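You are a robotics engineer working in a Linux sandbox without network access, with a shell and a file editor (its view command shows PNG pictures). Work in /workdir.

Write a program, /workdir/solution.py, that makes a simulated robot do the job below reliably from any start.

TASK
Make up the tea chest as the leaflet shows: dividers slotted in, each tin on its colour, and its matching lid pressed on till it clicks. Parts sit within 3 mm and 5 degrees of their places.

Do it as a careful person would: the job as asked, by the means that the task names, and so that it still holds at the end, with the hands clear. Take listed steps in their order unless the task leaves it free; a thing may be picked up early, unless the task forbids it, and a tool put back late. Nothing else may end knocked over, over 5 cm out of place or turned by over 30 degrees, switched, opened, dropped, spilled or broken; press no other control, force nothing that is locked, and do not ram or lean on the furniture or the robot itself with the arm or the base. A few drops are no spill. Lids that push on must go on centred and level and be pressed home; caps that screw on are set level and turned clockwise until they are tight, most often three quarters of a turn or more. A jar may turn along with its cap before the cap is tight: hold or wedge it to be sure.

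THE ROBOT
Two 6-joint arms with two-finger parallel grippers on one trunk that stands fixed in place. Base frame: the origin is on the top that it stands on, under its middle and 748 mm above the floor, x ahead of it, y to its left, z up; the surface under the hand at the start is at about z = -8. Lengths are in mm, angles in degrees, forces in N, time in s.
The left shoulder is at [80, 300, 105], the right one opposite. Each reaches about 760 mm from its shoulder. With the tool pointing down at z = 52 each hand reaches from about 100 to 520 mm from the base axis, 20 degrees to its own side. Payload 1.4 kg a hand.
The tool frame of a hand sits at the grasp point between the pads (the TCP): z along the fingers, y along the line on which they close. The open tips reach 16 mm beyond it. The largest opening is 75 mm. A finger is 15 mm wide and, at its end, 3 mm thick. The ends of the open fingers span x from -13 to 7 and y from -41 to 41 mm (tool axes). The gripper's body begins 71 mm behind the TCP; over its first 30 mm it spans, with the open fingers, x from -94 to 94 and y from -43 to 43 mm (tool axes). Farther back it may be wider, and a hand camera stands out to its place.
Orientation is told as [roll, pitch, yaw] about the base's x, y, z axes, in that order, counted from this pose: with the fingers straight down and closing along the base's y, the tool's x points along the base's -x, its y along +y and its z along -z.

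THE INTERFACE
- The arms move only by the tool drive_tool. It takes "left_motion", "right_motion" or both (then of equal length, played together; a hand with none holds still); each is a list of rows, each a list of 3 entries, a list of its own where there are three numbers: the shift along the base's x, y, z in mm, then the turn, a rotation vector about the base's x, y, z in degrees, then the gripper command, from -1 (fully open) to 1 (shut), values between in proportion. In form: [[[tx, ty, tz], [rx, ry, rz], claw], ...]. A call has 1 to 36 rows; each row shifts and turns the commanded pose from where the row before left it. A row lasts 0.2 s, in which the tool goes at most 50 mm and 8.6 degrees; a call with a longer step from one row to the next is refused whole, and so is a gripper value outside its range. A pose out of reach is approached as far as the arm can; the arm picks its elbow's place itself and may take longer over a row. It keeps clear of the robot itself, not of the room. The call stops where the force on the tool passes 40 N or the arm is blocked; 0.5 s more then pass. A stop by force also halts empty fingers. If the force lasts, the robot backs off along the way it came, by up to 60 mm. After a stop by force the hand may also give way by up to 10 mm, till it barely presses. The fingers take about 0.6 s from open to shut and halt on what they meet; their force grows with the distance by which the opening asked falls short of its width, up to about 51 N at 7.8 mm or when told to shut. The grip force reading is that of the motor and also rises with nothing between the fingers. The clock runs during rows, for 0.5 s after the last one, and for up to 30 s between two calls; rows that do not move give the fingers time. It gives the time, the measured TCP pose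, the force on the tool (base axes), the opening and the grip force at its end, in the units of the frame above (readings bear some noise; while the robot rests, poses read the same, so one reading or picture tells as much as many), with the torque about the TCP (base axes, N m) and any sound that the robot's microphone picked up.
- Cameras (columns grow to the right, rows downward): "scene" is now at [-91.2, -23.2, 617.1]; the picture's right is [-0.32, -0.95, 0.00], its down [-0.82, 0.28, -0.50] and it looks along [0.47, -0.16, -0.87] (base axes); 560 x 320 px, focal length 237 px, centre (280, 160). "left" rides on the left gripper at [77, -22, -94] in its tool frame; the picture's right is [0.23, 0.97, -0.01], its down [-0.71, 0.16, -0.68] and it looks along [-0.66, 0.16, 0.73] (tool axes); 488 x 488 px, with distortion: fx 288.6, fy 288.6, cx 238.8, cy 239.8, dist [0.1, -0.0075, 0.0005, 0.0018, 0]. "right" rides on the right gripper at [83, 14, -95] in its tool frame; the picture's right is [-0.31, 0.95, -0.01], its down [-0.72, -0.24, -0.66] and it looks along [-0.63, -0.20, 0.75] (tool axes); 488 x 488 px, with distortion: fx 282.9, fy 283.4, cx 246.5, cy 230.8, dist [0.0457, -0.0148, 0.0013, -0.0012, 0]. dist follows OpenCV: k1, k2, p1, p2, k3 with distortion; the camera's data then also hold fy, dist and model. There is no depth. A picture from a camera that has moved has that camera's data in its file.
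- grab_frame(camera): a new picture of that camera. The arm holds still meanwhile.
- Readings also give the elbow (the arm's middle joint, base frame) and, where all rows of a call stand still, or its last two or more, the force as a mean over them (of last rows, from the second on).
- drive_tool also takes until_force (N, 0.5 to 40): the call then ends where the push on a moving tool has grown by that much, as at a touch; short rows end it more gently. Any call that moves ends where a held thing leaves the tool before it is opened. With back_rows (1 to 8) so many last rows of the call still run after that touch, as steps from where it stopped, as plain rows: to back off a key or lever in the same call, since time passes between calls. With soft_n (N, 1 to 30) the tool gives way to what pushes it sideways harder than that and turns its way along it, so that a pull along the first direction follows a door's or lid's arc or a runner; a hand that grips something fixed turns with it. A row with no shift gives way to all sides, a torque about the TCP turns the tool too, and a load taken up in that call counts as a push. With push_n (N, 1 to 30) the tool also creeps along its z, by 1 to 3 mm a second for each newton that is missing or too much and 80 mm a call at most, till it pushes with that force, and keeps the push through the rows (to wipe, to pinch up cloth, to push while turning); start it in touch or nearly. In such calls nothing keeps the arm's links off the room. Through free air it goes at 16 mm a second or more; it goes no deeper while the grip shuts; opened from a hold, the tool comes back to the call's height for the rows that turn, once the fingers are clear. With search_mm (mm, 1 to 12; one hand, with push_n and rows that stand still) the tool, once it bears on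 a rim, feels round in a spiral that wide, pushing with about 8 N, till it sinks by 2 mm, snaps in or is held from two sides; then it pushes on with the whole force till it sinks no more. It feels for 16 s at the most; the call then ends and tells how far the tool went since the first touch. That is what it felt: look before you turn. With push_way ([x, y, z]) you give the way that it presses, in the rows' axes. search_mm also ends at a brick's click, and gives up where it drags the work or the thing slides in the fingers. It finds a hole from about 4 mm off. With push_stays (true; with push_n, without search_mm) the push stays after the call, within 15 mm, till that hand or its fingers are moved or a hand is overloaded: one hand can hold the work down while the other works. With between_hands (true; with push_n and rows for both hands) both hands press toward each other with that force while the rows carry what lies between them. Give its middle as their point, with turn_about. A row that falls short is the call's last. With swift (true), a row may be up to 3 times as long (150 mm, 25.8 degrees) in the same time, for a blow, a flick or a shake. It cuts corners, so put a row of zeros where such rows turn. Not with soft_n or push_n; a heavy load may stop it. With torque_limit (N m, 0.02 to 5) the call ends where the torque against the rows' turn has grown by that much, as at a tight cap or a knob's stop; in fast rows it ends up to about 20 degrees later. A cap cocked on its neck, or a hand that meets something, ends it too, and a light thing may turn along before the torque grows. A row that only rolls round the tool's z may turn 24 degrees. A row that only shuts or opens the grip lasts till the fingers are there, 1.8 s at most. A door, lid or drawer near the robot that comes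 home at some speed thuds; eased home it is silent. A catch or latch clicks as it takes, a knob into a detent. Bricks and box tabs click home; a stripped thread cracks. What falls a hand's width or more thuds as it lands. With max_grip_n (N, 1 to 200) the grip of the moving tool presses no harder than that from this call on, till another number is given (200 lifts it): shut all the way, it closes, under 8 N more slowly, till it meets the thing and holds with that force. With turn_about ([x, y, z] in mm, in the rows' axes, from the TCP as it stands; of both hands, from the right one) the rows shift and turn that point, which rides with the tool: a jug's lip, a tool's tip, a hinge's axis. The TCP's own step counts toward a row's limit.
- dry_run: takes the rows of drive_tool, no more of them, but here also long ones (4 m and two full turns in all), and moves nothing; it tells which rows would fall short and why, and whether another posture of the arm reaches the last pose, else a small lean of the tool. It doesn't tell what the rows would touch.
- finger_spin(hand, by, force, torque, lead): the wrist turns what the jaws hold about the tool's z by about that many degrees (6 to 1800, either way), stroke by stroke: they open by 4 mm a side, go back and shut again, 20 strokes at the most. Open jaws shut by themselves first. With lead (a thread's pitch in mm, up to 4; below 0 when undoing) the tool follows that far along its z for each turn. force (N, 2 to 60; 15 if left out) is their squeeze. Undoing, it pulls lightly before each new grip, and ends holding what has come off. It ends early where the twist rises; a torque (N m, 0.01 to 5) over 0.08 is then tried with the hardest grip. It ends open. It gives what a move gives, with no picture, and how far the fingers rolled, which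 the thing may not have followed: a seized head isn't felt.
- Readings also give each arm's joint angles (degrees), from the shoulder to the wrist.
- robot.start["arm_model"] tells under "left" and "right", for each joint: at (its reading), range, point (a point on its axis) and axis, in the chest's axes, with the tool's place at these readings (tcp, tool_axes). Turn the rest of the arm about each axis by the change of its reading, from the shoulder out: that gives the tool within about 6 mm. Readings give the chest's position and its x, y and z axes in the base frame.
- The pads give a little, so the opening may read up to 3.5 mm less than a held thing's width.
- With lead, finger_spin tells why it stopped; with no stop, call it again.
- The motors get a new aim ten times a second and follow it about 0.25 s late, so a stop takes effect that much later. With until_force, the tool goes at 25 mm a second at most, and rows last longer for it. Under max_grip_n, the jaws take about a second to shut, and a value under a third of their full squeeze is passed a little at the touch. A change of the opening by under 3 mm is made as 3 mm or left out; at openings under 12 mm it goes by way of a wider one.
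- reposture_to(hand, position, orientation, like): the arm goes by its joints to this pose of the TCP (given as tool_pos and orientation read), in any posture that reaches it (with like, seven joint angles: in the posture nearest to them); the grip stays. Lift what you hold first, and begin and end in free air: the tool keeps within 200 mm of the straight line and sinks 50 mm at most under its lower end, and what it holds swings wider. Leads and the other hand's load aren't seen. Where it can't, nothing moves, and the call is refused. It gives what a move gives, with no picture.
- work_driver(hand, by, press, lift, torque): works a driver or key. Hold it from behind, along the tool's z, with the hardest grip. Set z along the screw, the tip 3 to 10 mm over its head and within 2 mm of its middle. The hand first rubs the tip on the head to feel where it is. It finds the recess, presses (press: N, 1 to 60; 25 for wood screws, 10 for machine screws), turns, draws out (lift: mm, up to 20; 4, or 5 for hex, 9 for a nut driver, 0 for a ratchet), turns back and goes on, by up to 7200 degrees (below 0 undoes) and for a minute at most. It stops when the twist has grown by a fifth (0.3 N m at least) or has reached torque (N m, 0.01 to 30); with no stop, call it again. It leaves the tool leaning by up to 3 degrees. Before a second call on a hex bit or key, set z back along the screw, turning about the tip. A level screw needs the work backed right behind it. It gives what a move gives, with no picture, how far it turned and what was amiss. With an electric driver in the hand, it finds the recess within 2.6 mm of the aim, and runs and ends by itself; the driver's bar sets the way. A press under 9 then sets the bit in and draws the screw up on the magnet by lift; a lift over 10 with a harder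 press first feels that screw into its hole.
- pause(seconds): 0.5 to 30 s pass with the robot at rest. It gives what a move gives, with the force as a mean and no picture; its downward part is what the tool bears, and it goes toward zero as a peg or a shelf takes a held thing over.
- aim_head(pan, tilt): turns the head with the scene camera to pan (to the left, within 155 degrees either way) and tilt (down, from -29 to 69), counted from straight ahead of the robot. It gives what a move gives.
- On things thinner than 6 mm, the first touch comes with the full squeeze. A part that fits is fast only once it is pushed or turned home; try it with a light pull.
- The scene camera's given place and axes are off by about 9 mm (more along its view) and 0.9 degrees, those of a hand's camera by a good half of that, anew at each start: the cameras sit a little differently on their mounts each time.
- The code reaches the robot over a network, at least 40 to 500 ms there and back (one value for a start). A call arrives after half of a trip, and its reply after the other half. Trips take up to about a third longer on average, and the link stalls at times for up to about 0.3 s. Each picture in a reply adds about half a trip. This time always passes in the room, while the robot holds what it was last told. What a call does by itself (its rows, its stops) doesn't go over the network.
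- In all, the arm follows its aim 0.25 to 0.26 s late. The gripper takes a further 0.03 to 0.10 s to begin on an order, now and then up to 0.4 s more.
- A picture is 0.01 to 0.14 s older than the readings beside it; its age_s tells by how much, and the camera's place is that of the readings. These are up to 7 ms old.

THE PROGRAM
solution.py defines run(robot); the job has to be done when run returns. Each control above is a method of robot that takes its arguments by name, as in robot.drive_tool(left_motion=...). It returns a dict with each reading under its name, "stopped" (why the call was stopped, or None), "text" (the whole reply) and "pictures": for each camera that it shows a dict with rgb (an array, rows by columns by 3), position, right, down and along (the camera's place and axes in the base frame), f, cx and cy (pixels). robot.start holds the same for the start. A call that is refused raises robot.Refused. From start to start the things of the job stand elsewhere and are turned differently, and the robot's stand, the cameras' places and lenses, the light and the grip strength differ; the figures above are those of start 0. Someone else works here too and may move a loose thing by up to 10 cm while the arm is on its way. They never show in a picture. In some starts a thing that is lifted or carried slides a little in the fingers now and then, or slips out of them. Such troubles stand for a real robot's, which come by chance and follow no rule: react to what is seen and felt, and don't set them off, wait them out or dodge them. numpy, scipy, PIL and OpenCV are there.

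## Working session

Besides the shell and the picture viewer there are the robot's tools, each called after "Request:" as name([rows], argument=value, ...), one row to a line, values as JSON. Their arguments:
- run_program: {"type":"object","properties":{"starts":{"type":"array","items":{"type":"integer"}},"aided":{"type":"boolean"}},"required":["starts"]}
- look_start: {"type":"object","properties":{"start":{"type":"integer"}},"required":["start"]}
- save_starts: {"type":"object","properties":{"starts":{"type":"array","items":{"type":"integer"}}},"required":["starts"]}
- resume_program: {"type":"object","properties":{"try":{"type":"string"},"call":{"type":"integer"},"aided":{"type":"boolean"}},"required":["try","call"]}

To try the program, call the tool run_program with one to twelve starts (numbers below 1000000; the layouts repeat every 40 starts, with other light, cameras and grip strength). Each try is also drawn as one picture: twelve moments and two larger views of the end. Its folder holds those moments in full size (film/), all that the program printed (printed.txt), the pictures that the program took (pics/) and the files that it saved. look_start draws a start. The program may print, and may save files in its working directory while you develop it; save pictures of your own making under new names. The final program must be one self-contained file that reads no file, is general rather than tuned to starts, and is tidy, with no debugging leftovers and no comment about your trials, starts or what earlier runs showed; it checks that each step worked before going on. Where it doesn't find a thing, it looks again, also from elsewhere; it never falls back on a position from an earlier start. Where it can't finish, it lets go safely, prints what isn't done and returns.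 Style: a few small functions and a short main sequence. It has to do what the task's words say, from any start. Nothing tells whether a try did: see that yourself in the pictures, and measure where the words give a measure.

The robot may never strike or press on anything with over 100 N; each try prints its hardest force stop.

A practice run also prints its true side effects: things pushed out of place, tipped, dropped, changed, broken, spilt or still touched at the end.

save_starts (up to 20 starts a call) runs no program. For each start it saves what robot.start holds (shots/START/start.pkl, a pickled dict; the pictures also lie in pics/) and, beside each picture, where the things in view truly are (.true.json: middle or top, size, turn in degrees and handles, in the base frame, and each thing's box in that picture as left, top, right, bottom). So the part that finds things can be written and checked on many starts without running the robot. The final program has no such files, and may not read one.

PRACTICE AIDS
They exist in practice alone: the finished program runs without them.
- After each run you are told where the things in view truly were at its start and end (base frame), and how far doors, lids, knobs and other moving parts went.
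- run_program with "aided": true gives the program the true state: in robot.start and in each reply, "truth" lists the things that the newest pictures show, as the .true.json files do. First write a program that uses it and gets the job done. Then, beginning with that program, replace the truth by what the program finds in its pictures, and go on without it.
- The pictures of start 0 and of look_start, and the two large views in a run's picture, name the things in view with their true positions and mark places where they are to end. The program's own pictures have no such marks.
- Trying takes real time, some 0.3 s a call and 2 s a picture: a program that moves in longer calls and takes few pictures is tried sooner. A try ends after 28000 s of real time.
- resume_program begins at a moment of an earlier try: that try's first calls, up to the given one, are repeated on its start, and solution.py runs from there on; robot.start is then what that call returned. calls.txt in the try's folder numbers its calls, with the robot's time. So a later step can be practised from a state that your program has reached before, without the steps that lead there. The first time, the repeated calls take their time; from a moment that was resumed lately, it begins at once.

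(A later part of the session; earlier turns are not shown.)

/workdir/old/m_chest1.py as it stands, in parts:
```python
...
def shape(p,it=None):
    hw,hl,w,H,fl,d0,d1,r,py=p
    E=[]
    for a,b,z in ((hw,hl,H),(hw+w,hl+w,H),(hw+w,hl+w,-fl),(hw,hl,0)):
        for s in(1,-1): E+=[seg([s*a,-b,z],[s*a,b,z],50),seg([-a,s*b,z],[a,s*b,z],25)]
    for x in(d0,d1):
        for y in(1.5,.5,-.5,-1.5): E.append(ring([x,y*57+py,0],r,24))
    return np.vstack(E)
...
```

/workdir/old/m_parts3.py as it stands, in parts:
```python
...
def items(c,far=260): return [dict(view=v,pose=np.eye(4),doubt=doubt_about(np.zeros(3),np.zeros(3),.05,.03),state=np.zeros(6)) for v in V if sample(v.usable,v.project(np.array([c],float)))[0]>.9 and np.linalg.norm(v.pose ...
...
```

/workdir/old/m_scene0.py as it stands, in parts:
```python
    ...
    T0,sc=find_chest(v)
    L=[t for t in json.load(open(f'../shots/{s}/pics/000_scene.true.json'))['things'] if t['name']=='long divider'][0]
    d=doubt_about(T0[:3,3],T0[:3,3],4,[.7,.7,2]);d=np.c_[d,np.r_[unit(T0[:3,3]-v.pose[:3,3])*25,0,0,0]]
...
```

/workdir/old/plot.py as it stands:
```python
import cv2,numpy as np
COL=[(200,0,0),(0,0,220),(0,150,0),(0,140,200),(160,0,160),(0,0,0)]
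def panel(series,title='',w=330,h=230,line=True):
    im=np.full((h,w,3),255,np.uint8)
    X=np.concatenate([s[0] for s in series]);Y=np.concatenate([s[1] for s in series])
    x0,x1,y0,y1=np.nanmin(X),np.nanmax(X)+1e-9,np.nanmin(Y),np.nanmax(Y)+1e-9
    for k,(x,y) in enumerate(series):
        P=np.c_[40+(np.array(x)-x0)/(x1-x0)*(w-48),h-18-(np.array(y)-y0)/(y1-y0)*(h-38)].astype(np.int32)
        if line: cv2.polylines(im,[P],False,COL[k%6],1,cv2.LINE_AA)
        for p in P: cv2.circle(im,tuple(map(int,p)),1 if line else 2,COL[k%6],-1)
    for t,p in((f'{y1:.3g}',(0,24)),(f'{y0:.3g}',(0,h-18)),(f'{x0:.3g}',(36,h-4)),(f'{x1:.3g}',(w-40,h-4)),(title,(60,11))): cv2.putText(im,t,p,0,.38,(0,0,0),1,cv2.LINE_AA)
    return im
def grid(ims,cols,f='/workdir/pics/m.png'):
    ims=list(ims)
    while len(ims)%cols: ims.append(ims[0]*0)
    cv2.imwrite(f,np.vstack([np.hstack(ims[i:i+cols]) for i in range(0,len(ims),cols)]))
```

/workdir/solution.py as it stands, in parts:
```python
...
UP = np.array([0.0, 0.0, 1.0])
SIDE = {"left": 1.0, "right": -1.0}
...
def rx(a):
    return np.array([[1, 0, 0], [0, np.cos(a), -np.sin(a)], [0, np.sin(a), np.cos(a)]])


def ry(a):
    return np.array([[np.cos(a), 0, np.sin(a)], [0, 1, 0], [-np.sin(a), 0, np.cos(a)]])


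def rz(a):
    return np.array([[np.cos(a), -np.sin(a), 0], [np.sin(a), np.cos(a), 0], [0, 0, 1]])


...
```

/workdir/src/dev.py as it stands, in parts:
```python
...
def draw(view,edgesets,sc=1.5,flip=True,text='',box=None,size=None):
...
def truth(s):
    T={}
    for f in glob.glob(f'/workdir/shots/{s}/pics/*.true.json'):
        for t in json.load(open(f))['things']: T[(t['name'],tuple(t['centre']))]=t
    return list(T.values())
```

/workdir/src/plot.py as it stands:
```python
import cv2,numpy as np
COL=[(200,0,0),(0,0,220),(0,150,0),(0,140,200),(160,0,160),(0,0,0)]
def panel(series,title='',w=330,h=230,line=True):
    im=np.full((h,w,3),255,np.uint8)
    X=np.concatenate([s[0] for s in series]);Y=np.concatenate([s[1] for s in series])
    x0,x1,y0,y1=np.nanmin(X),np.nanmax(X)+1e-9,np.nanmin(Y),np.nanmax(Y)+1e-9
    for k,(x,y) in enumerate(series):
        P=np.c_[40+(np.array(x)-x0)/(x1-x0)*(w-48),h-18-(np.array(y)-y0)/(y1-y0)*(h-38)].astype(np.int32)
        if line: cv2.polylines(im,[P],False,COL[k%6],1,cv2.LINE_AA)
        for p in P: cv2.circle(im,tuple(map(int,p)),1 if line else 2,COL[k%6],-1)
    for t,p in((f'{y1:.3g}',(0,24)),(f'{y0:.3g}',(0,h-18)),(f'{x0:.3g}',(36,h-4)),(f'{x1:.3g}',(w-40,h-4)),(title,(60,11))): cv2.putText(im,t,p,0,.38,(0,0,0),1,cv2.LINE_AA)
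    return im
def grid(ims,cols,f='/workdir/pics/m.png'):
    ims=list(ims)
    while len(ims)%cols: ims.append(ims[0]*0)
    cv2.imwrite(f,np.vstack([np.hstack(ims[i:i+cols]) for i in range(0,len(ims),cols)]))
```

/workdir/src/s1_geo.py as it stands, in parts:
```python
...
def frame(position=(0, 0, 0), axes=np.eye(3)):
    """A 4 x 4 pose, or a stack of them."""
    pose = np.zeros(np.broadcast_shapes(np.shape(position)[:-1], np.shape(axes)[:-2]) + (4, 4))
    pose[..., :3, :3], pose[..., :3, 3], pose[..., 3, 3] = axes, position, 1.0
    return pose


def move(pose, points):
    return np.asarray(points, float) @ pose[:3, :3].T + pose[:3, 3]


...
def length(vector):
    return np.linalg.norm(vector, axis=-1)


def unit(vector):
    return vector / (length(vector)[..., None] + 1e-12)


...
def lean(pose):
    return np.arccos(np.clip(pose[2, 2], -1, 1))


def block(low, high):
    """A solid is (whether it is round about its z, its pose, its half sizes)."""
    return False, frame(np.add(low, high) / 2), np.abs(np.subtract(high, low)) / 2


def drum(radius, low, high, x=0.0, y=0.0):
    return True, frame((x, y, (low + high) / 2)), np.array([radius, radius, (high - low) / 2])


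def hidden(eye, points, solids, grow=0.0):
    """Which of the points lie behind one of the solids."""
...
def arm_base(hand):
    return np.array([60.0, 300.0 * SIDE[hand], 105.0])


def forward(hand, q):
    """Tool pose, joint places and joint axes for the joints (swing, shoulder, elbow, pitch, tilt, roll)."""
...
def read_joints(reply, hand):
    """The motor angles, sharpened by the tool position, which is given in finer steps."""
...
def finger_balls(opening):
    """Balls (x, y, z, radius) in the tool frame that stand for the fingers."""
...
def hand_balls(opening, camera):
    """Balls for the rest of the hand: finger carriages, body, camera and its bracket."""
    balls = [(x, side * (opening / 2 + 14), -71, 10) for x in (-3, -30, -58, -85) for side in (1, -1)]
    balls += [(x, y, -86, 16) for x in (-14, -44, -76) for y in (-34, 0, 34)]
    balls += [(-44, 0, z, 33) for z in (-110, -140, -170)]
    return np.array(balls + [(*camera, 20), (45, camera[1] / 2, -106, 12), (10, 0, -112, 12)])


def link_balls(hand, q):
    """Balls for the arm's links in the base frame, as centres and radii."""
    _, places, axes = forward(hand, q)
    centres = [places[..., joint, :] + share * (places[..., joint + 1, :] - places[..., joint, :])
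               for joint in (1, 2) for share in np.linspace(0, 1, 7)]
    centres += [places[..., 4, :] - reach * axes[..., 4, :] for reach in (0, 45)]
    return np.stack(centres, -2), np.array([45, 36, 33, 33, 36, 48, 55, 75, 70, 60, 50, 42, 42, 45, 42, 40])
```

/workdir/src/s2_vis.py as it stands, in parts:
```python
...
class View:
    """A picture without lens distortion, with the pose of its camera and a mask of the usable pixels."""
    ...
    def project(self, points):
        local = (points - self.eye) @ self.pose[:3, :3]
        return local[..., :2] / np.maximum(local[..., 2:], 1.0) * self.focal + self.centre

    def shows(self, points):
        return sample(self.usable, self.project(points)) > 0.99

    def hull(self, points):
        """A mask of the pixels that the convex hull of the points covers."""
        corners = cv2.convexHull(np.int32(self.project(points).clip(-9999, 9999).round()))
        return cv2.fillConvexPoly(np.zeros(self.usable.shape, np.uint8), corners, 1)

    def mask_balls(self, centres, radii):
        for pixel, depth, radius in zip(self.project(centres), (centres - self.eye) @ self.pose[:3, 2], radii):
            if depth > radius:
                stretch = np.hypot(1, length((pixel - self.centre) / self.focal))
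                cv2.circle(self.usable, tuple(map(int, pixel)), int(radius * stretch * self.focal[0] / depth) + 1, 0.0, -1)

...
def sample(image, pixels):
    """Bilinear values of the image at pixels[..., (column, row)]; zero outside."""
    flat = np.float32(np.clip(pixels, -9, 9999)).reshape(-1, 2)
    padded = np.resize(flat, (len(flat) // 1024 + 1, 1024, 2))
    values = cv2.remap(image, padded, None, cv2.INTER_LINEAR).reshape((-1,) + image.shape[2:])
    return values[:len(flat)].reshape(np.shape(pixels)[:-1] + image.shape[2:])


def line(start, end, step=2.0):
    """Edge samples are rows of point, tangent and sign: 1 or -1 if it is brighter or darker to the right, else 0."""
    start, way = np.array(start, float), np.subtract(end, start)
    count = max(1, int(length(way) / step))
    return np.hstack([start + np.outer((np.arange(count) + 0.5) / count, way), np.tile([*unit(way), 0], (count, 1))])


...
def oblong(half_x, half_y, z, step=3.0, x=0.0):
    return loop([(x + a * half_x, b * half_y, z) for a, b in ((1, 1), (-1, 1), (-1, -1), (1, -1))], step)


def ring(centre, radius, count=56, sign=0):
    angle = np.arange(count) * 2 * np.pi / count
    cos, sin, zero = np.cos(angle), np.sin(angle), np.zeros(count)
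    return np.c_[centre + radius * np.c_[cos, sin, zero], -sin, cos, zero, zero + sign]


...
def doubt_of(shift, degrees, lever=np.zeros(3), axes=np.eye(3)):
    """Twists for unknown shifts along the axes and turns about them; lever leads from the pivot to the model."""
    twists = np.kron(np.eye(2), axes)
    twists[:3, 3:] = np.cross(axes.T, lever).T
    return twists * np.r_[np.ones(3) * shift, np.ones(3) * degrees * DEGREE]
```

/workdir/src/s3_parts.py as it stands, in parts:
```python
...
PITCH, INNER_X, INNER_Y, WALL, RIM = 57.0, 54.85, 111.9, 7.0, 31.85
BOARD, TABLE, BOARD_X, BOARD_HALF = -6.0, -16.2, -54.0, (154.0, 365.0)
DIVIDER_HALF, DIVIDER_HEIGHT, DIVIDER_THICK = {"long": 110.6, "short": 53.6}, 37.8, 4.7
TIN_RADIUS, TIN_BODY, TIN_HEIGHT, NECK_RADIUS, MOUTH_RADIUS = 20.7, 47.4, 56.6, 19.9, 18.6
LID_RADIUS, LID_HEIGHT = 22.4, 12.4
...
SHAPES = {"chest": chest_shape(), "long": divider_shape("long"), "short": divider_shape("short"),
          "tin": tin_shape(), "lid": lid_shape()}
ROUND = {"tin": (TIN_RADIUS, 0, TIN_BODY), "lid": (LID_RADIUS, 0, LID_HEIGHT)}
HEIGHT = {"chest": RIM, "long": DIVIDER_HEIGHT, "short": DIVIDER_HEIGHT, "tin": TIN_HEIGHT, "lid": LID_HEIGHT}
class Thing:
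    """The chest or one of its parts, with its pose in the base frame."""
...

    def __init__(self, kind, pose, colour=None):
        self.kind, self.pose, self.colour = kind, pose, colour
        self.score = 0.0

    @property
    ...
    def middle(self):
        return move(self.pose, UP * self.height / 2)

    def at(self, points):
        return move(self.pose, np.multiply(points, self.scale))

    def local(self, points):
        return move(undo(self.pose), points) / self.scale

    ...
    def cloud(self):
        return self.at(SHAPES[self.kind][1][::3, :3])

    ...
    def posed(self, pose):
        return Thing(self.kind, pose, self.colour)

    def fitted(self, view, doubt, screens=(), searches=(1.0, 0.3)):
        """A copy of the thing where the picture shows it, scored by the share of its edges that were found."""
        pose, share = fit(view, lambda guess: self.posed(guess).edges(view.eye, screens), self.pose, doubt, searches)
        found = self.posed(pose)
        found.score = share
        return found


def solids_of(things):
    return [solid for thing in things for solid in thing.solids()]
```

View /workdir/pics/m.png

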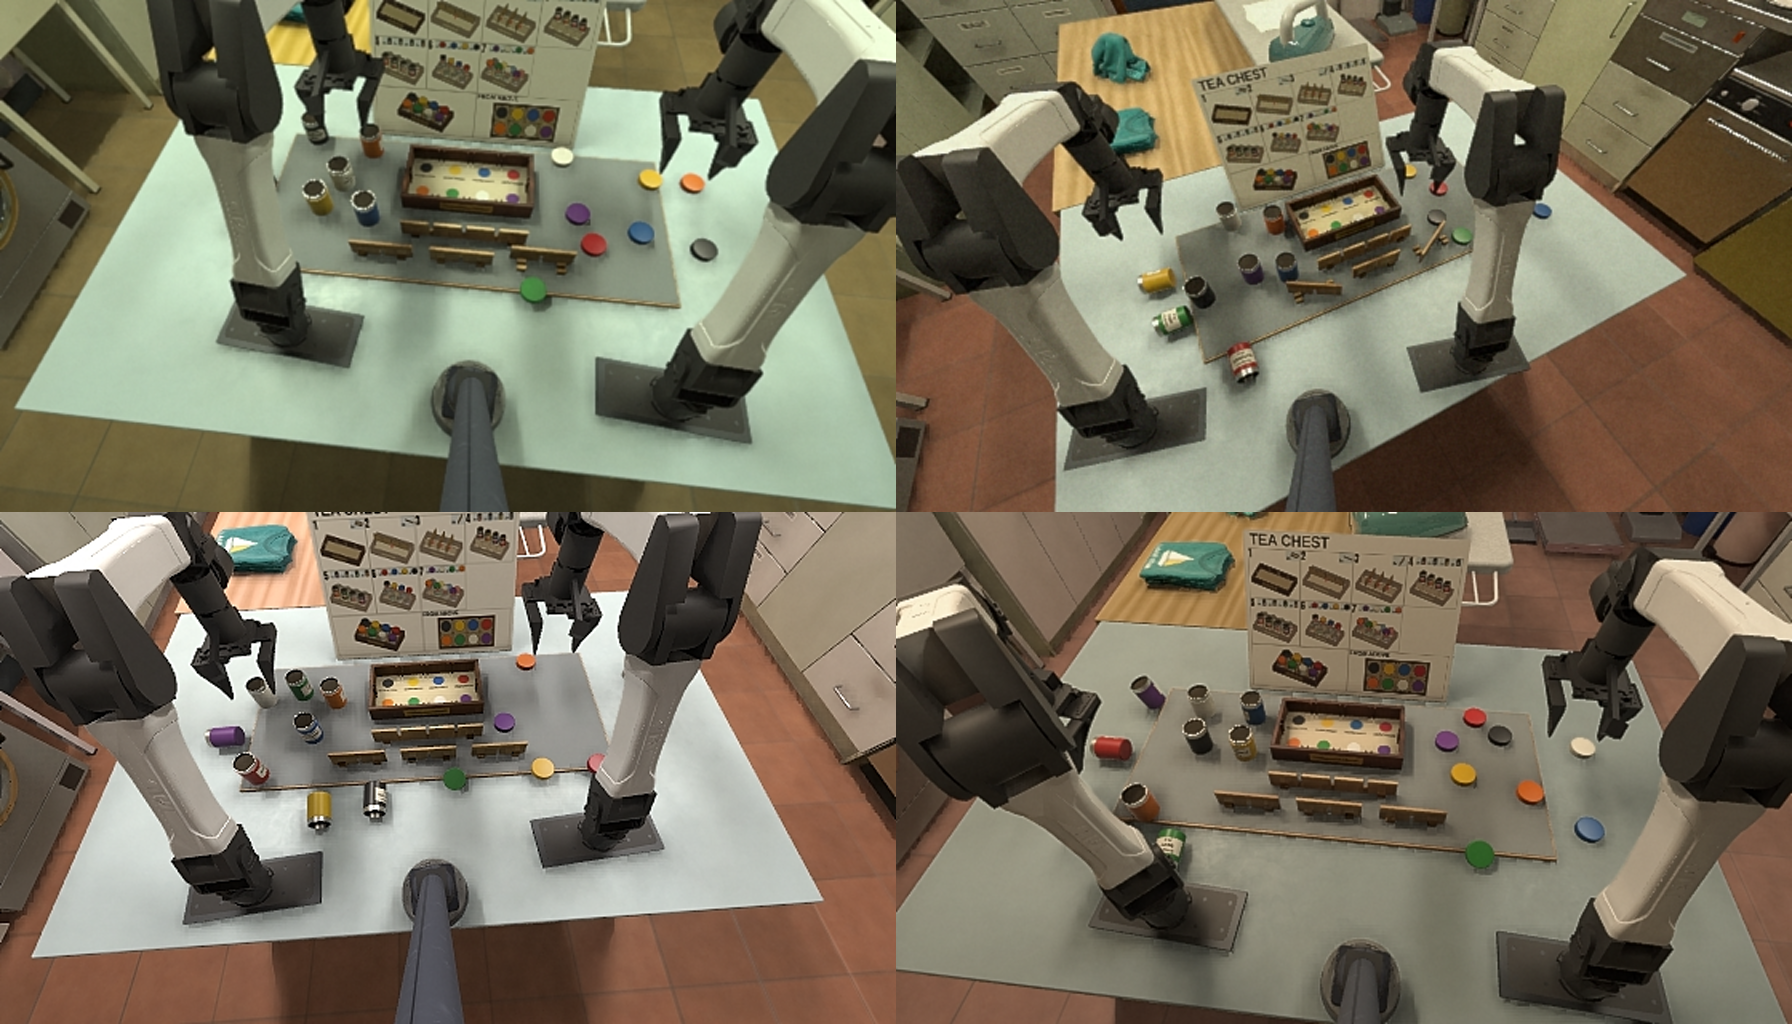

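```bash
cd /workdir/src; cat > t.py <<'E'
from dev import *
C=pickle.load(open('../pics/chests.pkl','rb'));ims=[];P=[];B=[];ims2=[]
for s in range(44):
    st=pickle.load(open(f'../shots/{s}/start.pkl','rb'));v=View(st['pictures']['scene']);ch=Thing('chest',C[s])
    Y,X=np.meshgrid(np.arange(800,-800,-1.5),np.arange(300,-500,-1.5));ims.append(sample(v.rgb,v.project(ch.at(np.stack([X,Y,0*X-10],-1))))[...,::-1])
    Y,X=np.meshgrid(np.arange(800,-800,-1.5),np.arange(300,-100,-1.5));ims2.append(sample(v.rgb,v.project(np.stack([X,Y,0*X],-1)))[...,::-1])
    for t in truth(s):
        if 'tin' in t['name'] or 'divider' in t['name']: P.append((ch.local(t['centre']),t['name'],t['centre']))
m=np.uint8(255*np.mean(ims,0)).copy()
for p,n,_ in P: cv2.circle(m,(int((800-p[1])/1.5),int((300-p[0])/1.5)),2,(0,0,255) if 'lid' in n else (255,0,0) if 'tin' in n else (0,255,0),-1)
m2=np.uint8(255*np.mean(ims2,0)).copy()
for _,n,p in P: cv2.circle(m2,(int((800-p[1])/1.5),int((300-p[0])/1.5)),2,(0,0,255) if 'lid' in n else (255,0,0) if 'tin' in n else (0,255,0),-1)
for im in m,m2:
  for x in range(0,1600,100):
    for y in range(0,800,100): cv2.drawMarker(im,(int(x/1.5),int(y/1.5)),(0,255,255),0,6)
cv2.imwrite('../pics/m.png',np.vstack([m,m2]));A=np.array([p[0] for p in P]);print(A.min(0),A.max(0))
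for p,n,c in P:
    d=min(length((c-arm_base(h))[:2]) for h in SIDE)
    if d>500 or d<140: print(n,c,round(d))
E
python t.py
```

```text
[-263.02 -488.54  -50.09] [193.33 451.64  52.34]
black tin lid [510.0, -653.0, -2.0] 572
blue tin lid [422.0, -682.0, -2.0] 526
short divider [185.0, 262.0, 29.0] 131
blue tin lid [173.0, -284.0, 6.0] 114
green tea tin [167.0, 339.0, 14.0] 114
yellow tea tin [588.0, 520.0, 35.0] 572
green tea tin [453.0, 630.0, 16.0] 513
purple tea tin [529.0, 556.0, 35.0] 534
green tea tin [135.0, 216.0, 32.0] 113
yellow tin lid [564.0, -337.0, 15.0] 505
blue tin lid [180.0, -270.0, 9.0] 124
red tea tin [555.0, 494.0, 25.0] 532
green tea tin [168.0, 226.0, 28.0] 131
green tea tin [565.0, 477.0, 35.0] 535
blue tin lid [148.0, -204.0, 7.0] 130
red tin lid [188.0, -347.0, 9.0] 136
green tea tin [143.0, 330.0, 12.0] 88
red tea tin [737.0, 406.0, 36.0] 685
green tea tin [577.0, 253.0, 36.0] 519
white tea tin [623.0, 341.0, 36.0] 564
purple tea tin [687.0, 330.0, 36.0] 628
orange tin lid [159.0, -216.0, 1.0] 130
black tin lid [714.0, -493.0, -3.0] 682
blue tin lid [487.0, -597.0, -3.0] 520
red tin lid [569.0, -312.0, 8.0] 509
yellow tea tin [562.0, 353.0, 20.0] 505
black tea tin [560.0, 304.0, 32.0] 500
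blue tea tin [582.0, 358.0, 32.0] 525
purple tea tin [585.0, 483.0, 13.0] 556
blue tin lid [561.0, -621.0, 1.0] 595
red tin lid [569.0, -334.0, 12.0] 510
red tea tin [570.0, 345.0, 38.0] 512
blue tea tin [179.0, 270.0, 39.0] 123
purple tea tin [163.0, 362.0, 39.0] 120
green tea tin [556.0, 638.0, 18.0] 600
purple tea tin [652.0, 483.0, 18.0] 620
yellow tin lid [470.0, 10.0, 14.0] 502
red tin lid [542.0, -105.0, 13.0] 520
blue tea tin [159.0, 306.0, 30.0] 99
green tea tin [542.0, 149.0, 33.0] 505
purple tea tin [573.0, 268.0, 33.0] 514
purple tea tin [566.0, 387.0, 20.0] 513
red tea tin [564.0, 523.0, 24.0] 551
black tin lid [509.0, -557.0, 3.0] 517
red tin lid [485.0, -3.0, 8.0] 518
blue tea tin [197.0, 327.0, 39.0] 140
black tin lid [510.0, -653.0, -2.0] 572
blue tin lid [422.0, -682.0, -2.0] 526
short divider [185.0, 262.0, 29.0] 131
blue tin lid [173.0, -284.0, 6.0] 114
```

View /workdir/pics/m.png

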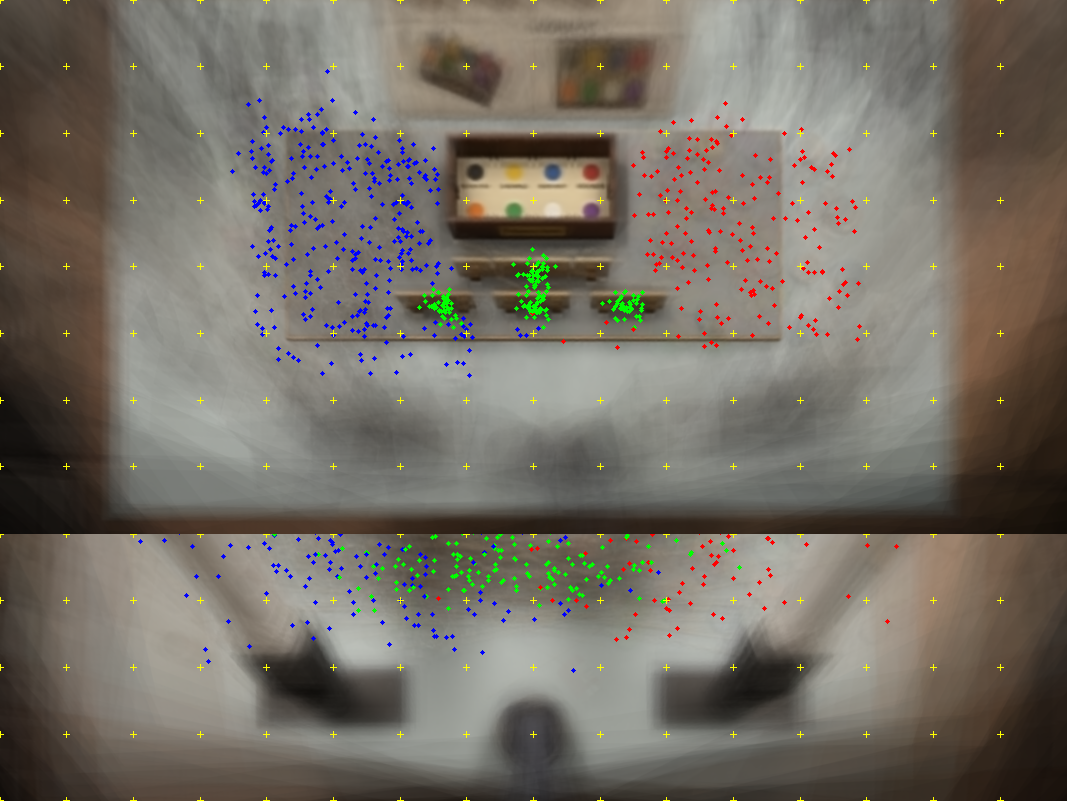

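```bash
cd /workdir/src; cat > s4_find.py <<'E'
from s3_parts import *  #DEV


# ---------------------------------------------------------------- finding things

COLOURS = ["red", "orange", "yellow", "green", "blue", "purple", "white", "black"]
HUES, WOOD_HUE = np.array([3, 28, 49, 119, -145, -75]) * DEGREE, 39 * DEGREE


def lattice(*ranges):
    return np.stack(np.meshgrid(*ranges), -1).reshape(-1, len(ranges)).astype(float)


def find_chest(view):
    """Searches the head camera's picture for the pale floor within dark walls, then fits the chest's edges."""
    solids = SHAPES["chest"][0]
    floor = lattice([-5, 15, 48], np.linspace(-100, 100, 15), [0])
    groups = [(floor, 1.0)] + [(oblong(INNER_X + out, INNER_Y + out, z, 12.0)[:, :3], light) for out, z, light in
                               ((3.5, 32, 0.1), (0, 18, 0.0), (7, 16, 0.0), (18, -5, 0.5), (45, -5, 0.6))]
    pattern = np.vstack([np.c_[points, np.full(len(points), light)] for points, light in groups])
    pattern = pattern[~hidden(np.array([-490.0, 0, 610]), pattern[:, :3], solids, -0.1)]
    places, yaws = lattice(np.arange(250, 600, 7), np.arange(-420, 421, 7), [10]), np.arange(-50, 51, 5) * DEGREE
    brightness, matches = cv2.GaussianBlur(view.lab[..., 0], (0, 0), 1.0), []
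    for yaw in yaws:
        seen = sample(brightness, view.project(places[:, None] + pattern[:, :3] @ rz(yaw).T))
        matches.append(unit(seen - seen.mean(1, keepdims=True)) @ unit(pattern[:, 3] - pattern[:, 3].mean()))
    best_yaw, best_place = np.unravel_index(np.argmax(matches), np.shape(matches))
    chest = Thing("chest", frame(places[best_place], rz(yaws[best_yaw])))
    along_view = np.r_[25 * unit(chest.middle - view.eye), 0, 0, 0]
    return chest.fitted(view, np.c_[doubt_of(4, np.array([0.7, 0.7, 2])), along_view])


def board_margin(local):
    """How far points in the chest's frame lie inside the edge of the board."""
    return (BOARD_HALF - np.abs(local[..., :2] - [BOARD_X, 0])).min(-1)


def on_ground(chest, local):
    return chest.at(np.concatenate([local[..., :2], np.where(board_margin(local) > 0, BOARD, TABLE)[..., None]], -1))


def board_grey(view, chest):
    """The colour in which this camera renders the grey board."""
    points = chest.at(lattice(np.arange(-195, 95, 10), np.r_[-350:-130:10, 135:350:10], [BOARD]))
    return np.median(sample(view.rgb, view.project(points[view.shows(points)])), 0)


def tint(view, points):
    """Chroma, as a complex number, and brightness at the points, both relative to the board."""
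    red, green, blue = np.moveaxis(np.log((sample(view.rgb, view.project(points)) / view.grey + 0.08) / 1.08), -1, 0)
    return red - (green + blue) / 2 + 0.866j * (green - blue), (red + green + blue) / 3


def tin_band(tin, eye, heights):
    """Points on the side of the tin that faces the eye: a row for each height."""
    local = tin.local(eye)
    around = rz(np.arctan2(local[1], local[0]) + np.linspace(-1, 1, 9))[..., 0] * TIN_RADIUS
    return tin.at(around + np.multiply.outer(heights, UP)[:, None])


def colour_misfits(view, points, grey_level):
    """How badly the points match each of COLOURS; a label may cover part of them."""
    chroma, brightness = tint(view, points)
    strongest = np.sort(np.real(np.outer(np.exp(-1j * np.angle(chroma.sum())), chroma))[0].argsort()[len(chroma) * 3 // 5:])
    chroma, brightness = chroma[strongest].mean(), np.percentile(brightness, 30)
    pale = (0.27 - abs(chroma)) / 0.08
    coloured = np.abs(np.angle(chroma * np.exp(-1j * HUES))) / (12 * DEGREE) * min(1.0, abs(chroma) / 0.4) + max(pale, 0)
    plain = np.logaddexp(0, np.array([-1, 1]) * (brightness - grey_level) / 0.15) + max(-pale, 0)
    return np.minimum(np.r_[coloured, plain], 6.0)


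def read_colour(view, thing, screens=()):
    if thing.kind == "tin":
        points = tin_band(thing, view.eye, np.array([4, 8, 16, 24, 32, 39, 43])).reshape(-1, 3)
    else:
        points = thing.at(lattice(*[np.linspace(-11, 11, 4)] * 2, [LID_HEIGHT * (thing.local(view.eye)[2] > 0)]))
    points = points[view.shows(points) & ~hidden(view.eye, points, screens)]
    if thing.kind in ROUND and len(points) > 5:
        thing.misfits = colour_misfits(view, points, -0.9 if thing.kind == "tin" else 0.1)


def flipped(thing):
    return thing.posed(thing.pose @ frame(thing.height * UP, rx(np.pi)))


def right_way_round(view, tin):
    """Of the two ways in which a tin may lie, the one that has the same paint at its foot and below its neck."""
    def mismatch(guess):
        bands = tin_band(guess, view.eye, np.array([3, 6, TIN_BODY - 6, TIN_BODY - 3]))
        lab = sample(view.lab, view.project(bands))
        return length(lab[:2] - lab[2:]).mean()
    return min((tin, flipped(tin)), key=mismatch)


def stencil(kind):
    """Outline samples and inner points of a part about its middle, as seen from the side of +x, +y and +z."""
    top = HEIGHT[kind] / 2
    if kind in ROUND:
        radius = ROUND[kind][0]
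        foot = ring(-top * UP, radius, 20)
        edges = [ring(top * UP, radius - 1.5 * (kind == "tin"), 20), foot[foot[:, 0] > 0]]
        edges += [line((0, y, -top), (0, y, top), 7.0) for y in (radius, -radius)]
        return np.vstack(edges), lattice([0], [-10, 10], [-top / 2, top / 2])
    end, half = DIVIDER_HALF[kind], DIVIDER_THICK / 2
    edges = [line((-end, -s * half, s * top), (end, -s * half, s * top), end / 6.5) for s in (1, -1)]
    edges += [line((s * end, -s * half, -top), (s * end, -s * half, top), 5.0) for s in (1, -1)]
    return np.vstack(edges), lattice(np.linspace(-0.92, 0.92, 14) * end, [0], [0])


def stencil_scores(view, contrast, kind, places, axes):
    """How well a part with these axes matches the picture if its middle is at each of the places."""
    edges, inner = stencil(kind)
    eye = (view.eye - places) @ axes
    if kind in ROUND:
        facing = axes @ rz(np.arctan2(eye[:, 1], eye[:, 0])) * np.c_[np.ones((len(eye), 2)), np.sign(eye[:, 2])][:, None]
    else:
        facing = axes * np.sign(eye)[:, None]
    points, ahead, inner = (places[:, None] + Thing.scale * local @ facing.transpose(0, 2, 1)
                            for local in (edges[:, :3], edges[:, :3] + edges[:, 3:6], inner))
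    pixels = view.project(points)
    u, v = np.moveaxis(unit(view.project(ahead) - pixels), -1, 0)
    uu, uv, vv, usable = np.moveaxis(sample(contrast, pixels), -1, 0)
    across, along = uu * v * v - 2 * uv * u * v + vv * u * u, uu * u * u + 2 * uv * u * v + vv * v * v
    scores = ((across - 0.5 * along) * usable + 0.3 * (1 - usable)).mean(1)
    if kind not in ROUND:
        chroma = tint(view, inner)[0] * np.exp(-1j * WOOD_HUE)
        scores -= 0.6 * (((chroma.real < 0.2) | (np.abs(np.angle(chroma)) > 0.35)) & view.shows(inner)).mean(1)
    return scores


def edge_contrast(view, blur):
    """The structure tensor of the picture, scaled so that every clear edge counts alike, and the usable mask."""
    lab = cv2.GaussianBlur(view.lab, (0, 0), blur)
    du, dv = (cv2.Sobel(lab, cv2.CV_32F, *order, scale=np.hypot(1, blur) / 8) for order in ((1, 0), (0, 1)))
    tensor = np.dstack([(du * du).sum(2), (du * dv).sum(2), (dv * dv).sum(2)])
    return np.dstack([tensor / (tensor[..., :1] + tensor[..., 2:] + 2.5 ** 2), view.usable])


def ways_to_rest(kind):
    """The axes that a loose part may have, each with the height of its middle."""
    if kind in ROUND:
        rolled = [(rz(yaw) @ rx(np.pi / 2), TIN_RADIUS) for yaw in np.arange(12) * np.pi / 12]
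        return [(np.eye(3), HEIGHT[kind] / 2)] + rolled * (kind == "tin")
    yaws = np.linspace(0, np.pi, int(DIVIDER_HALF[kind] / 4) * 2, endpoint=False)
    return [(rz(yaw) @ rx(tip), height / 2) for yaw in yaws for tip, height in ((0.0, DIVIDER_HEIGHT), (np.pi / 2, DIVIDER_THICK))]


def candidates(view, contrast, chest, ground, kind):
    """The best matches for one kind of part that rests on any of the ground points."""
    busy = cv2.blur(contrast[..., 0] + contrast[..., 2], (int(50 * view.focal[0] / np.median(length(ground - view.eye))),) * 2)
    found = []
    for height in {height for _, height in ways_to_rest(kind)}:
        places = ground + height * Thing.scale * UP
        likely = view.shows(places) & (sample(busy, view.project(places)) > 0.3)
        if kind not in ROUND:
            likely &= np.real(tint(view, places)[0] * np.exp(-1j * WOOD_HUE)) > 0.15
        for axes in [chest.pose[:3, :3] @ axes for axes, level in ways_to_rest(kind) if level == height and likely.any()]:
            scores = stencil_scores(view, contrast, kind, places[likely], axes)
            found += [(score, place, axes) for score, place in zip(scores[scores > 0.42], places[likely][scores > 0.42])]
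    kept = []
    for score, place, axes in sorted(found, key=lambda match: -match[0]):
        if not kept or length(place - [middle for middle, _ in kept]).min() > 14:
            kept.append((place, Thing(kind, frame(place - axes[:, 2] * HEIGHT[kind] * Thing.scale / 2, axes), score)))
    return [thing for _, thing in kept]


def find_parts(view, chest, ground, counts, blur=0.3):
    """Up to counts[kind] parts of each kind. The most convincing ones come first and claim their pixels."""
    contrast = edge_contrast(view, blur)
    things = [thing for kind in counts if counts[kind] for thing in candidates(view, contrast, chest, ground, kind)]
    bonus = {"long": 0.2, "short": 0.1, "tin": 0.17, "lid": 0.0}
    claimed, found = np.zeros(view.usable.shape, bool), []
    for thing in sorted(things, key=lambda thing: -thing.score - bonus[thing.kind]):
        area = view.hull(thing.cloud()) > 0
        if claimed[area].mean() < 0.35 and sum(other.kind == thing.kind for other in found) < counts[thing.kind]:
            claimed |= area
            found.append(right_way_round(view, thing) if thing.kind == "tin" and lean(thing.pose) > 1 else thing)
    for thing in found:
        read_colour(view, thing, solids_of(other for other in found if other is not thing))
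    return found


def fixtures(chest):
    """Solids for the leaflet, the arms' feet and the head's pole."""
    leaflet = chest.solids([(False, frame((118, 0, TABLE), ry(30 * DEGREE)) @ frame((20, 0, 160)), np.array([20, 226, 170]))])
    feet = [solid for y in (300, -300) for solid in (block((12, y - 112, -30), (100, y + 112, 20)), drum(52, -30, 150, 60, y))]
    return leaflet + feet + [drum(52, -30, 25), drum(25, -30, 400)]


def corners(solid):
    is_round, pose, half = solid
    outline = ring(0 * UP, 1.0, 12)[:, :2] if is_round else lattice([-1, 1], [-1, 1])
    return move(pose, np.vstack([np.c_[outline, np.full(len(outline), z)] for z in (-1, 1)]) * half)
E
python - <<'E'
import re
s=open('s3_parts.py').read()
s=s.replace('''    def __init__(self, kind, pose, colour=None):
        self.kind, self.pose, self.colour = kind, pose, colour
        self.score = 0.0
''','''    def __init__(self, kind, pose, score=0.0, misfits=np.zeros(8)):
        self.kind, self.pose, self.score, self.misfits = kind, pose, score, misfits
''').replace("Thing(self.kind, pose, self.colour)","Thing(self.kind, pose, self.score, self.misfits)")
open('s3_parts.py','w').write(s)
E
cat > t_find.py <<'E'
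from dev import *
from s4_find import *
import sys,time
ims=[]
for s in map(int,sys.argv[1:]):
    st=pickle.load(open(f'../shots/{s}/start.pkl','rb'));v=View(st['pictures']['scene']);t0=time.time()
    for h in SIDE:
        q=read_joints(st,h);T=forward(h,q)[0];v.mask_balls(*link_balls(h,q));b=np.vstack([finger_balls(75),hand_balls(75,(80,0,-94))]);v.mask_balls(move(T,b[:,:3]),b[:,3]+10)
    ch=find_chest(v);v.grey=board_grey(v,ch)
    for so in fixtures(ch)+ch.solids([block((-62,-119,-6),(62,119,32))]): v.usable*=1-v.hull(corners(so))
    G=on_ground(ch,lattice(np.arange(-380,280,3),np.arange(-600,601,3)))
    F=find_parts(v,ch,G,dict(long=1,short=3,tin=9,lid=9));t0=time.time()-t0
    im=draw(v,[np.vstack([np.zeros((0,7))]+[f.edges(v.eye)[::3] for f in F if f.kind==k]) for k in('tin','lid','long','short')],2.6,False,str(s))
    out=[];used=set()
    for t in json.load(open(f'../shots/{s}/pics/000_scene.true.json'))['things']:
        if 'box' not in t: continue
        l,tp,r,b=t['box'];c=np.array([(l+r)/2,(tp+b)/2]);n=t['name'].split();k=n[0] if n[-1]=='divider' else n[-1]
        f=min(F,key=lambda f:length(v.project(f.middle)-c))
        if length(v.project(f.middle)-c)>4.5:
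            if v.usable[tp:b,l:r].mean()>.7: out.append('MISS '+t['name'])
            continue
        used.add(id(f))
        if f.kind!=k: out.append(f"KIND {t['name']}")
        elif k in ROUND and COLOURS[f.misfits.argmin()]!=n[0]: out.append(f"COL {t['name']} {COLOURS[f.misfits.argmin()]} {f.misfits[COLOURS.index(n[0])]-f.misfits.min():.1f}")
        elif abs(lean(f.pose)/DEGREE-t['tilt'])>40: out.append(f"TILT {t['name']}")
    for f in F: cv2.putText(im,(COLOURS[f.misfits.argmin()][:3] if f.kind in ROUND else '')+f'{f.score*100:.0f}',tuple(np.int32(v.project(f.middle)*2.6+[-14,30])),0,.4,(255,255,255),1,cv2.LINE_AA)
    c=np.int32(v.project(ch.at([-70,0,0]))*2.6);ims.append(cv2.getRectSubPix(im,(960,460),(int(c[0]),int(c[1]))))
    print(s,f'{t0:.1f}s',len(F),'low',np.sort([f.score for f in F if id(f) in used])[:2],out)
grid(ims[:6],2)
E
python t_find.py 6 9 15 18 0 30
```

```text
6 6.5s 17 low [0.44 0.44] ['COL orange tea tin red 0.0']
9 6.9s 14 low [0.52 0.6 ] ['MISS short divider', 'KIND black tin lid']
15 6.7s 18 low [0.57 0.62] ['COL blue tea tin white 0.4']
18 7.2s 22 low [0.48 0.62] ['TILT long divider', 'COL green tea tin white 2.4', 'COL purple tea tin white 3.3']
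0 7.3s 20 low [0.57 0.58] ['MISS short divider']
30 7.1s 21 low [0.55 0.56] ['COL blue tea tin black 5.2']
```

View /workdir/pics/m.png

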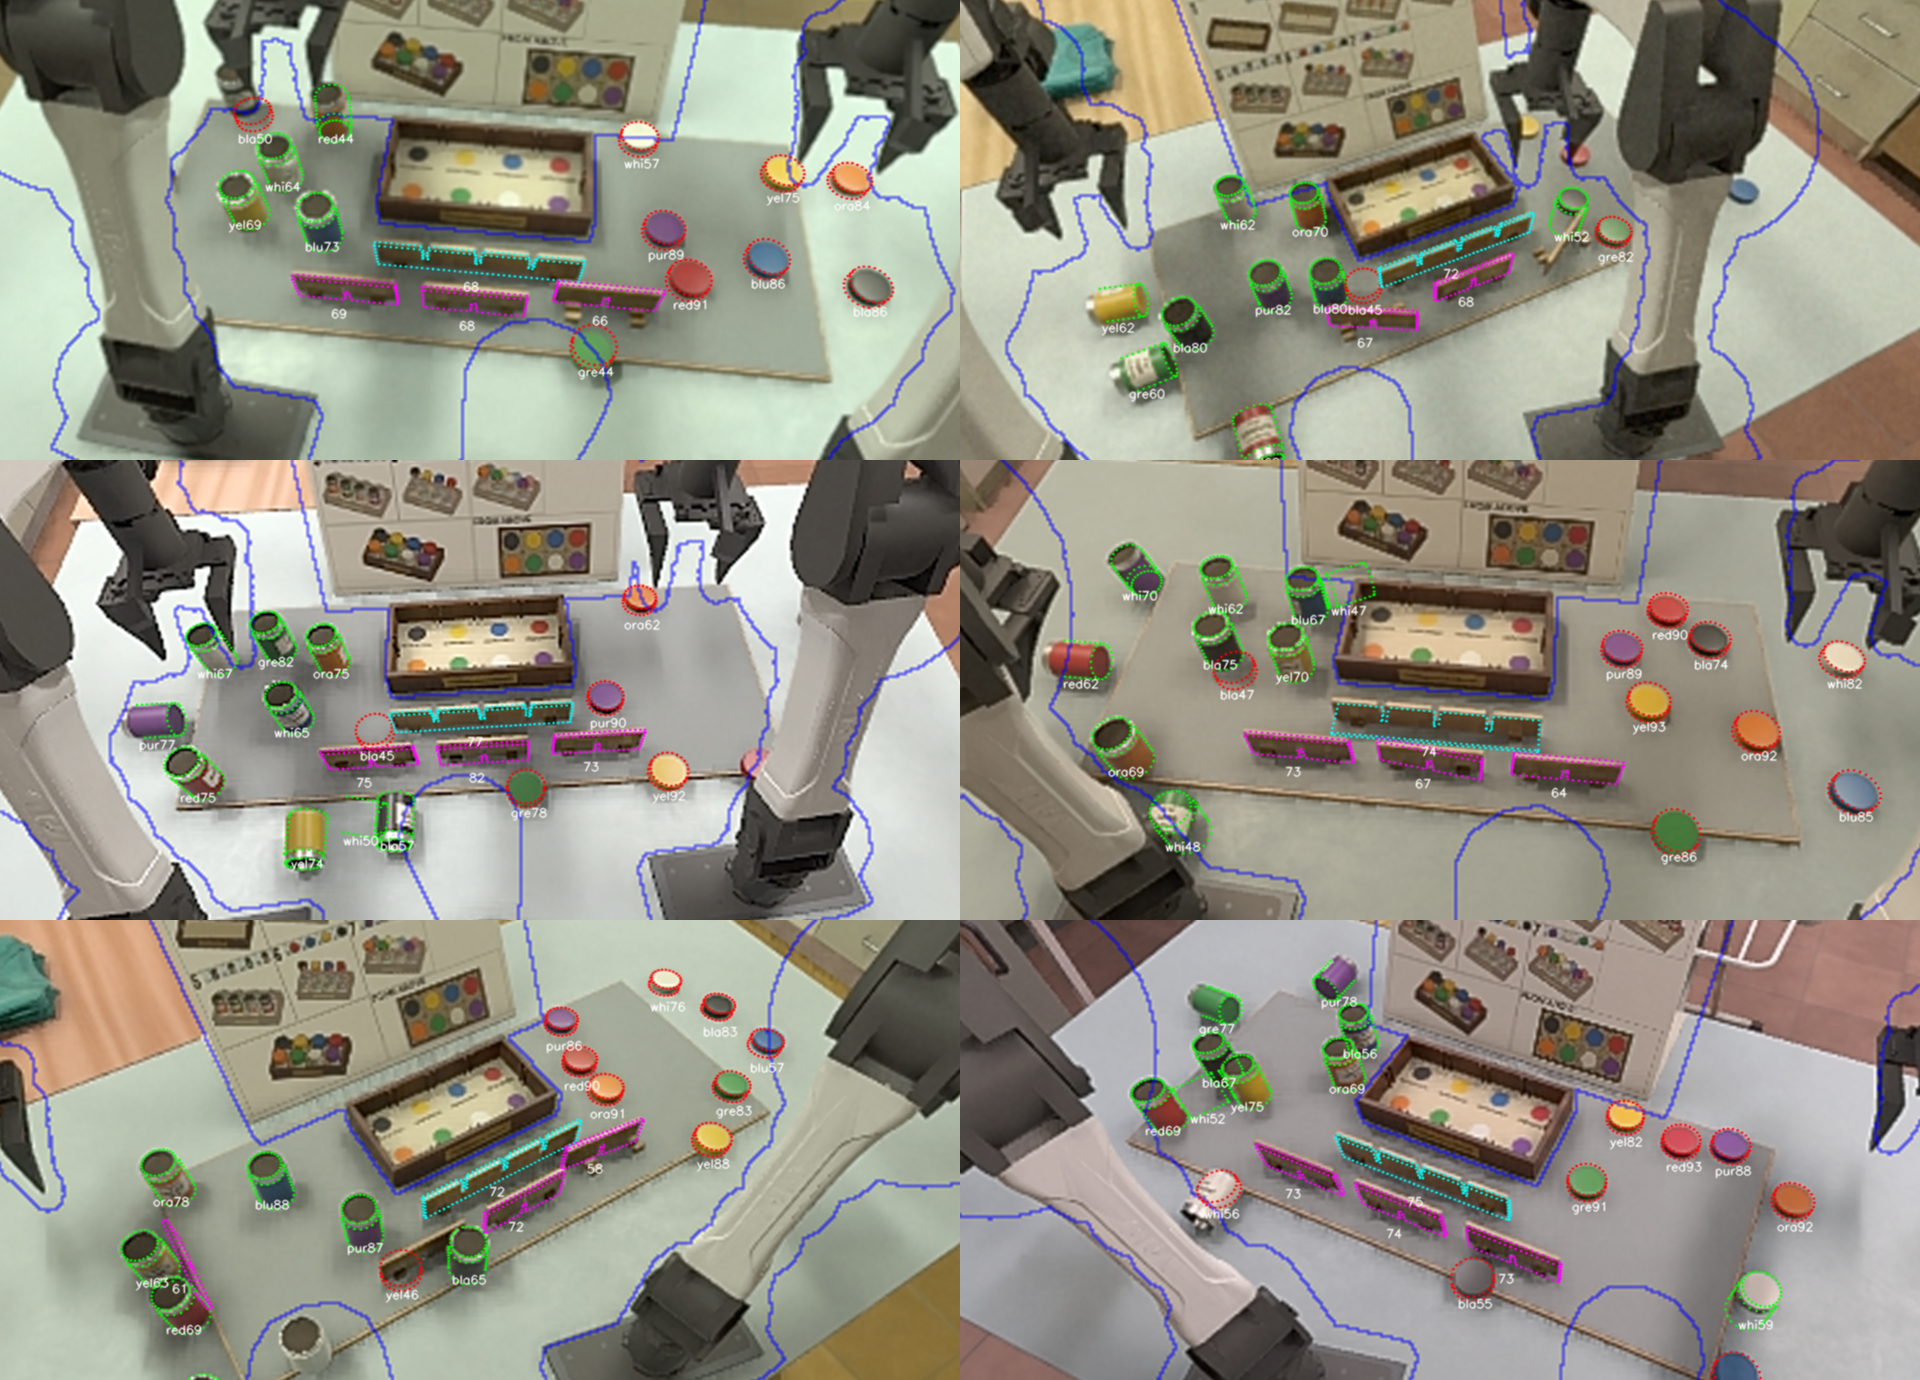

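```bash
cd /workdir; grep -h -o "\[.*\(stop\|left the\|reach\|commanded\).*" runs/00*/printed.txt | cut -c1-420 | sort | uniq | head -12; python - <<'E'
import pickle
L=pickle.load(open('runs/007_start6/log.pkl','rb'))
r=[l for l in L if l[0]=='go'][3][4];print(r['text']);print({k:v for k,v in r.items() if k not in('text',)}.keys())
E
grep -n "reposture" old/*.py solution.py | head; grep -h "reposture" runs/*/calls.txt | head -3
```

```text
['left hand out of reach, approached as far as the arm can: row 17 (row 17: joint 6 at its end (1 is at the shoulder); short by 6.0 mm and 4.0 degrees)', 'stops so far: 1, the hardest at 48 N']
['left hand out of reach, approached as far as the arm can: row 7 (row 7: joint 4 at its end (1 is at the shoulder); short by 12.0 mm and 0.0 degrees)', 'stops so far: 1, the hardest at 48 N']
['left hand out of reach, approached as far as the arm can: row 8 (row 8: joint 4 at its end (1 is at the shoulder); short by 5.0 mm and 3.0 degrees)']
['right hand out of reach, approached as far as the arm can: row 6 (row 6: joint 4 at its end (1 is at the shoulder); short by 21.0 mm and 2.0 degrees)', 'stops so far: 1, the hardest at 48 N']
['stopped', 'text', 'clock', 'left_tool_pos', 'left_orientation', 'left_contact_force', 'left_torque', 'left_opening', 'left_grip_force', 'left_joint angles', 'left_elbow', 'right_tool_pos', 'right_orientation', 'right_contact_force', 'right_torque', 'right_opening', 'right_grip_force', 'right_joint angles', 'right_elbow', 'chest position', 'chest axes', 'head pan, tilt', 'truth', 'pictures', 'arm_model']
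['stopped', 'text', 'taken', 'truth', 'pictures']
['stops so far: 1, the hardest at 48 N', 'stopped in row 1 (left hand): the force on the tool passed its limit at 48 N (the readings are from after the stop); the commanded pose is now the measured one']
['stops so far: 1, the hardest at 48 N', 'stopped in row 4 (left hand): the held thing left the tool; the commanded pose is now the measured one']
['stops so far: 1, the hardest at 48 N']
[10.5, 61.0] ['stopped', 'text', 'clock', 'left_tool_pos', 'left_orientation', 'left_contact_force', 'left_torque', 'left_opening', 'left_grip_force', 'left_joint angles', 'left_elbow', 'right_tool_pos', 'right_orientation', 'right_contact_force', 'right_torque', 'right_opening', 'right_grip_force', 'right_joint angles', 'right_elbow', "left joints allow a turn about the tool's z of", 'chest position', 'chest axes', 
clock: 11.7
left_tool_pos: [244.0, 46.8, 146.1]
left_orientation: [0.4, 1.3, -1.2]
left_contact_force: [3.9, -4.9, 2.7]
left_mean force: [3.84, -4.96, 2.2]
left_torque: [-0.02, 0.07, -0.09]
left_opening: 0.0
left_grip_force: 40.2
left_joint angles: [47.8, 16.7, 0.0, 80.9, 83.7, 89.3, 46.6]
left_elbow: [124.0, 229.1, 357.9]
right_tool_pos: [273.0, -114.5, 187.8]
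right_orientation: [1.8, -53.5, 87.1]
right_contact_force: [4.0, -1.3, 3.7]
right_mean force: [5.06, -1.02, 3.43]
right_torque: [-0.16, 0.12, -0.09]
right_opening: 74.9
right_grip_force: 0.1
right_joint angles: [20.1, -16.7, 0.0, 113.4, 57.6, 41.3, -56.1]
right_elbow: [8.0, -319.2, 357.9]
left joints allow a turn about the tool's z of: [170.0, -70.0]
chest position: [0.1, 0.0, 105.2]
chest axes: [[1.0, 0.0, 0.0], [0.0, 1.0, 0.0], [0.0, 0.0, 1.0]]
head pan, tilt: [10.5, 61.0]
dict_keys(['stopped', 'clock', 'left_tool_pos', 'left_orientation', 'left_contact_force', 'left_mean force', 'left_torque', 'left_opening', 'left_grip_force', 'left_joint angles', 'left_elbow', 'right_tool_pos', 'right_orientation', 'right_contact_force', 'right_mean force', 'right_torque', 'right_opening', 'right_grip_force', 'right_joint angles', 'right_elbow', "left joints allow a turn about the tool's z of", 'chest position', 'chest axes', 'head pan, tilt', 'truth', 'pictures'])
old/exp3.py:19:    r=robot.reposture_to(hand=h,position=[330,70,110],orientation=[0,0,-40]); print(r['text'][:600],[l for l in r['text'].split('\n') if not l.startswith(('left_','right_'))])
solution.py:118:    r=robot.reposture_to(hand=h,position=[330,70,110],orientation=[0,0,-40]); print(r['text'][:600],[l for l in r['text'].split('\n') if not l.startswith(('left_','right_'))])
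145 317.8 s reposture_to
```

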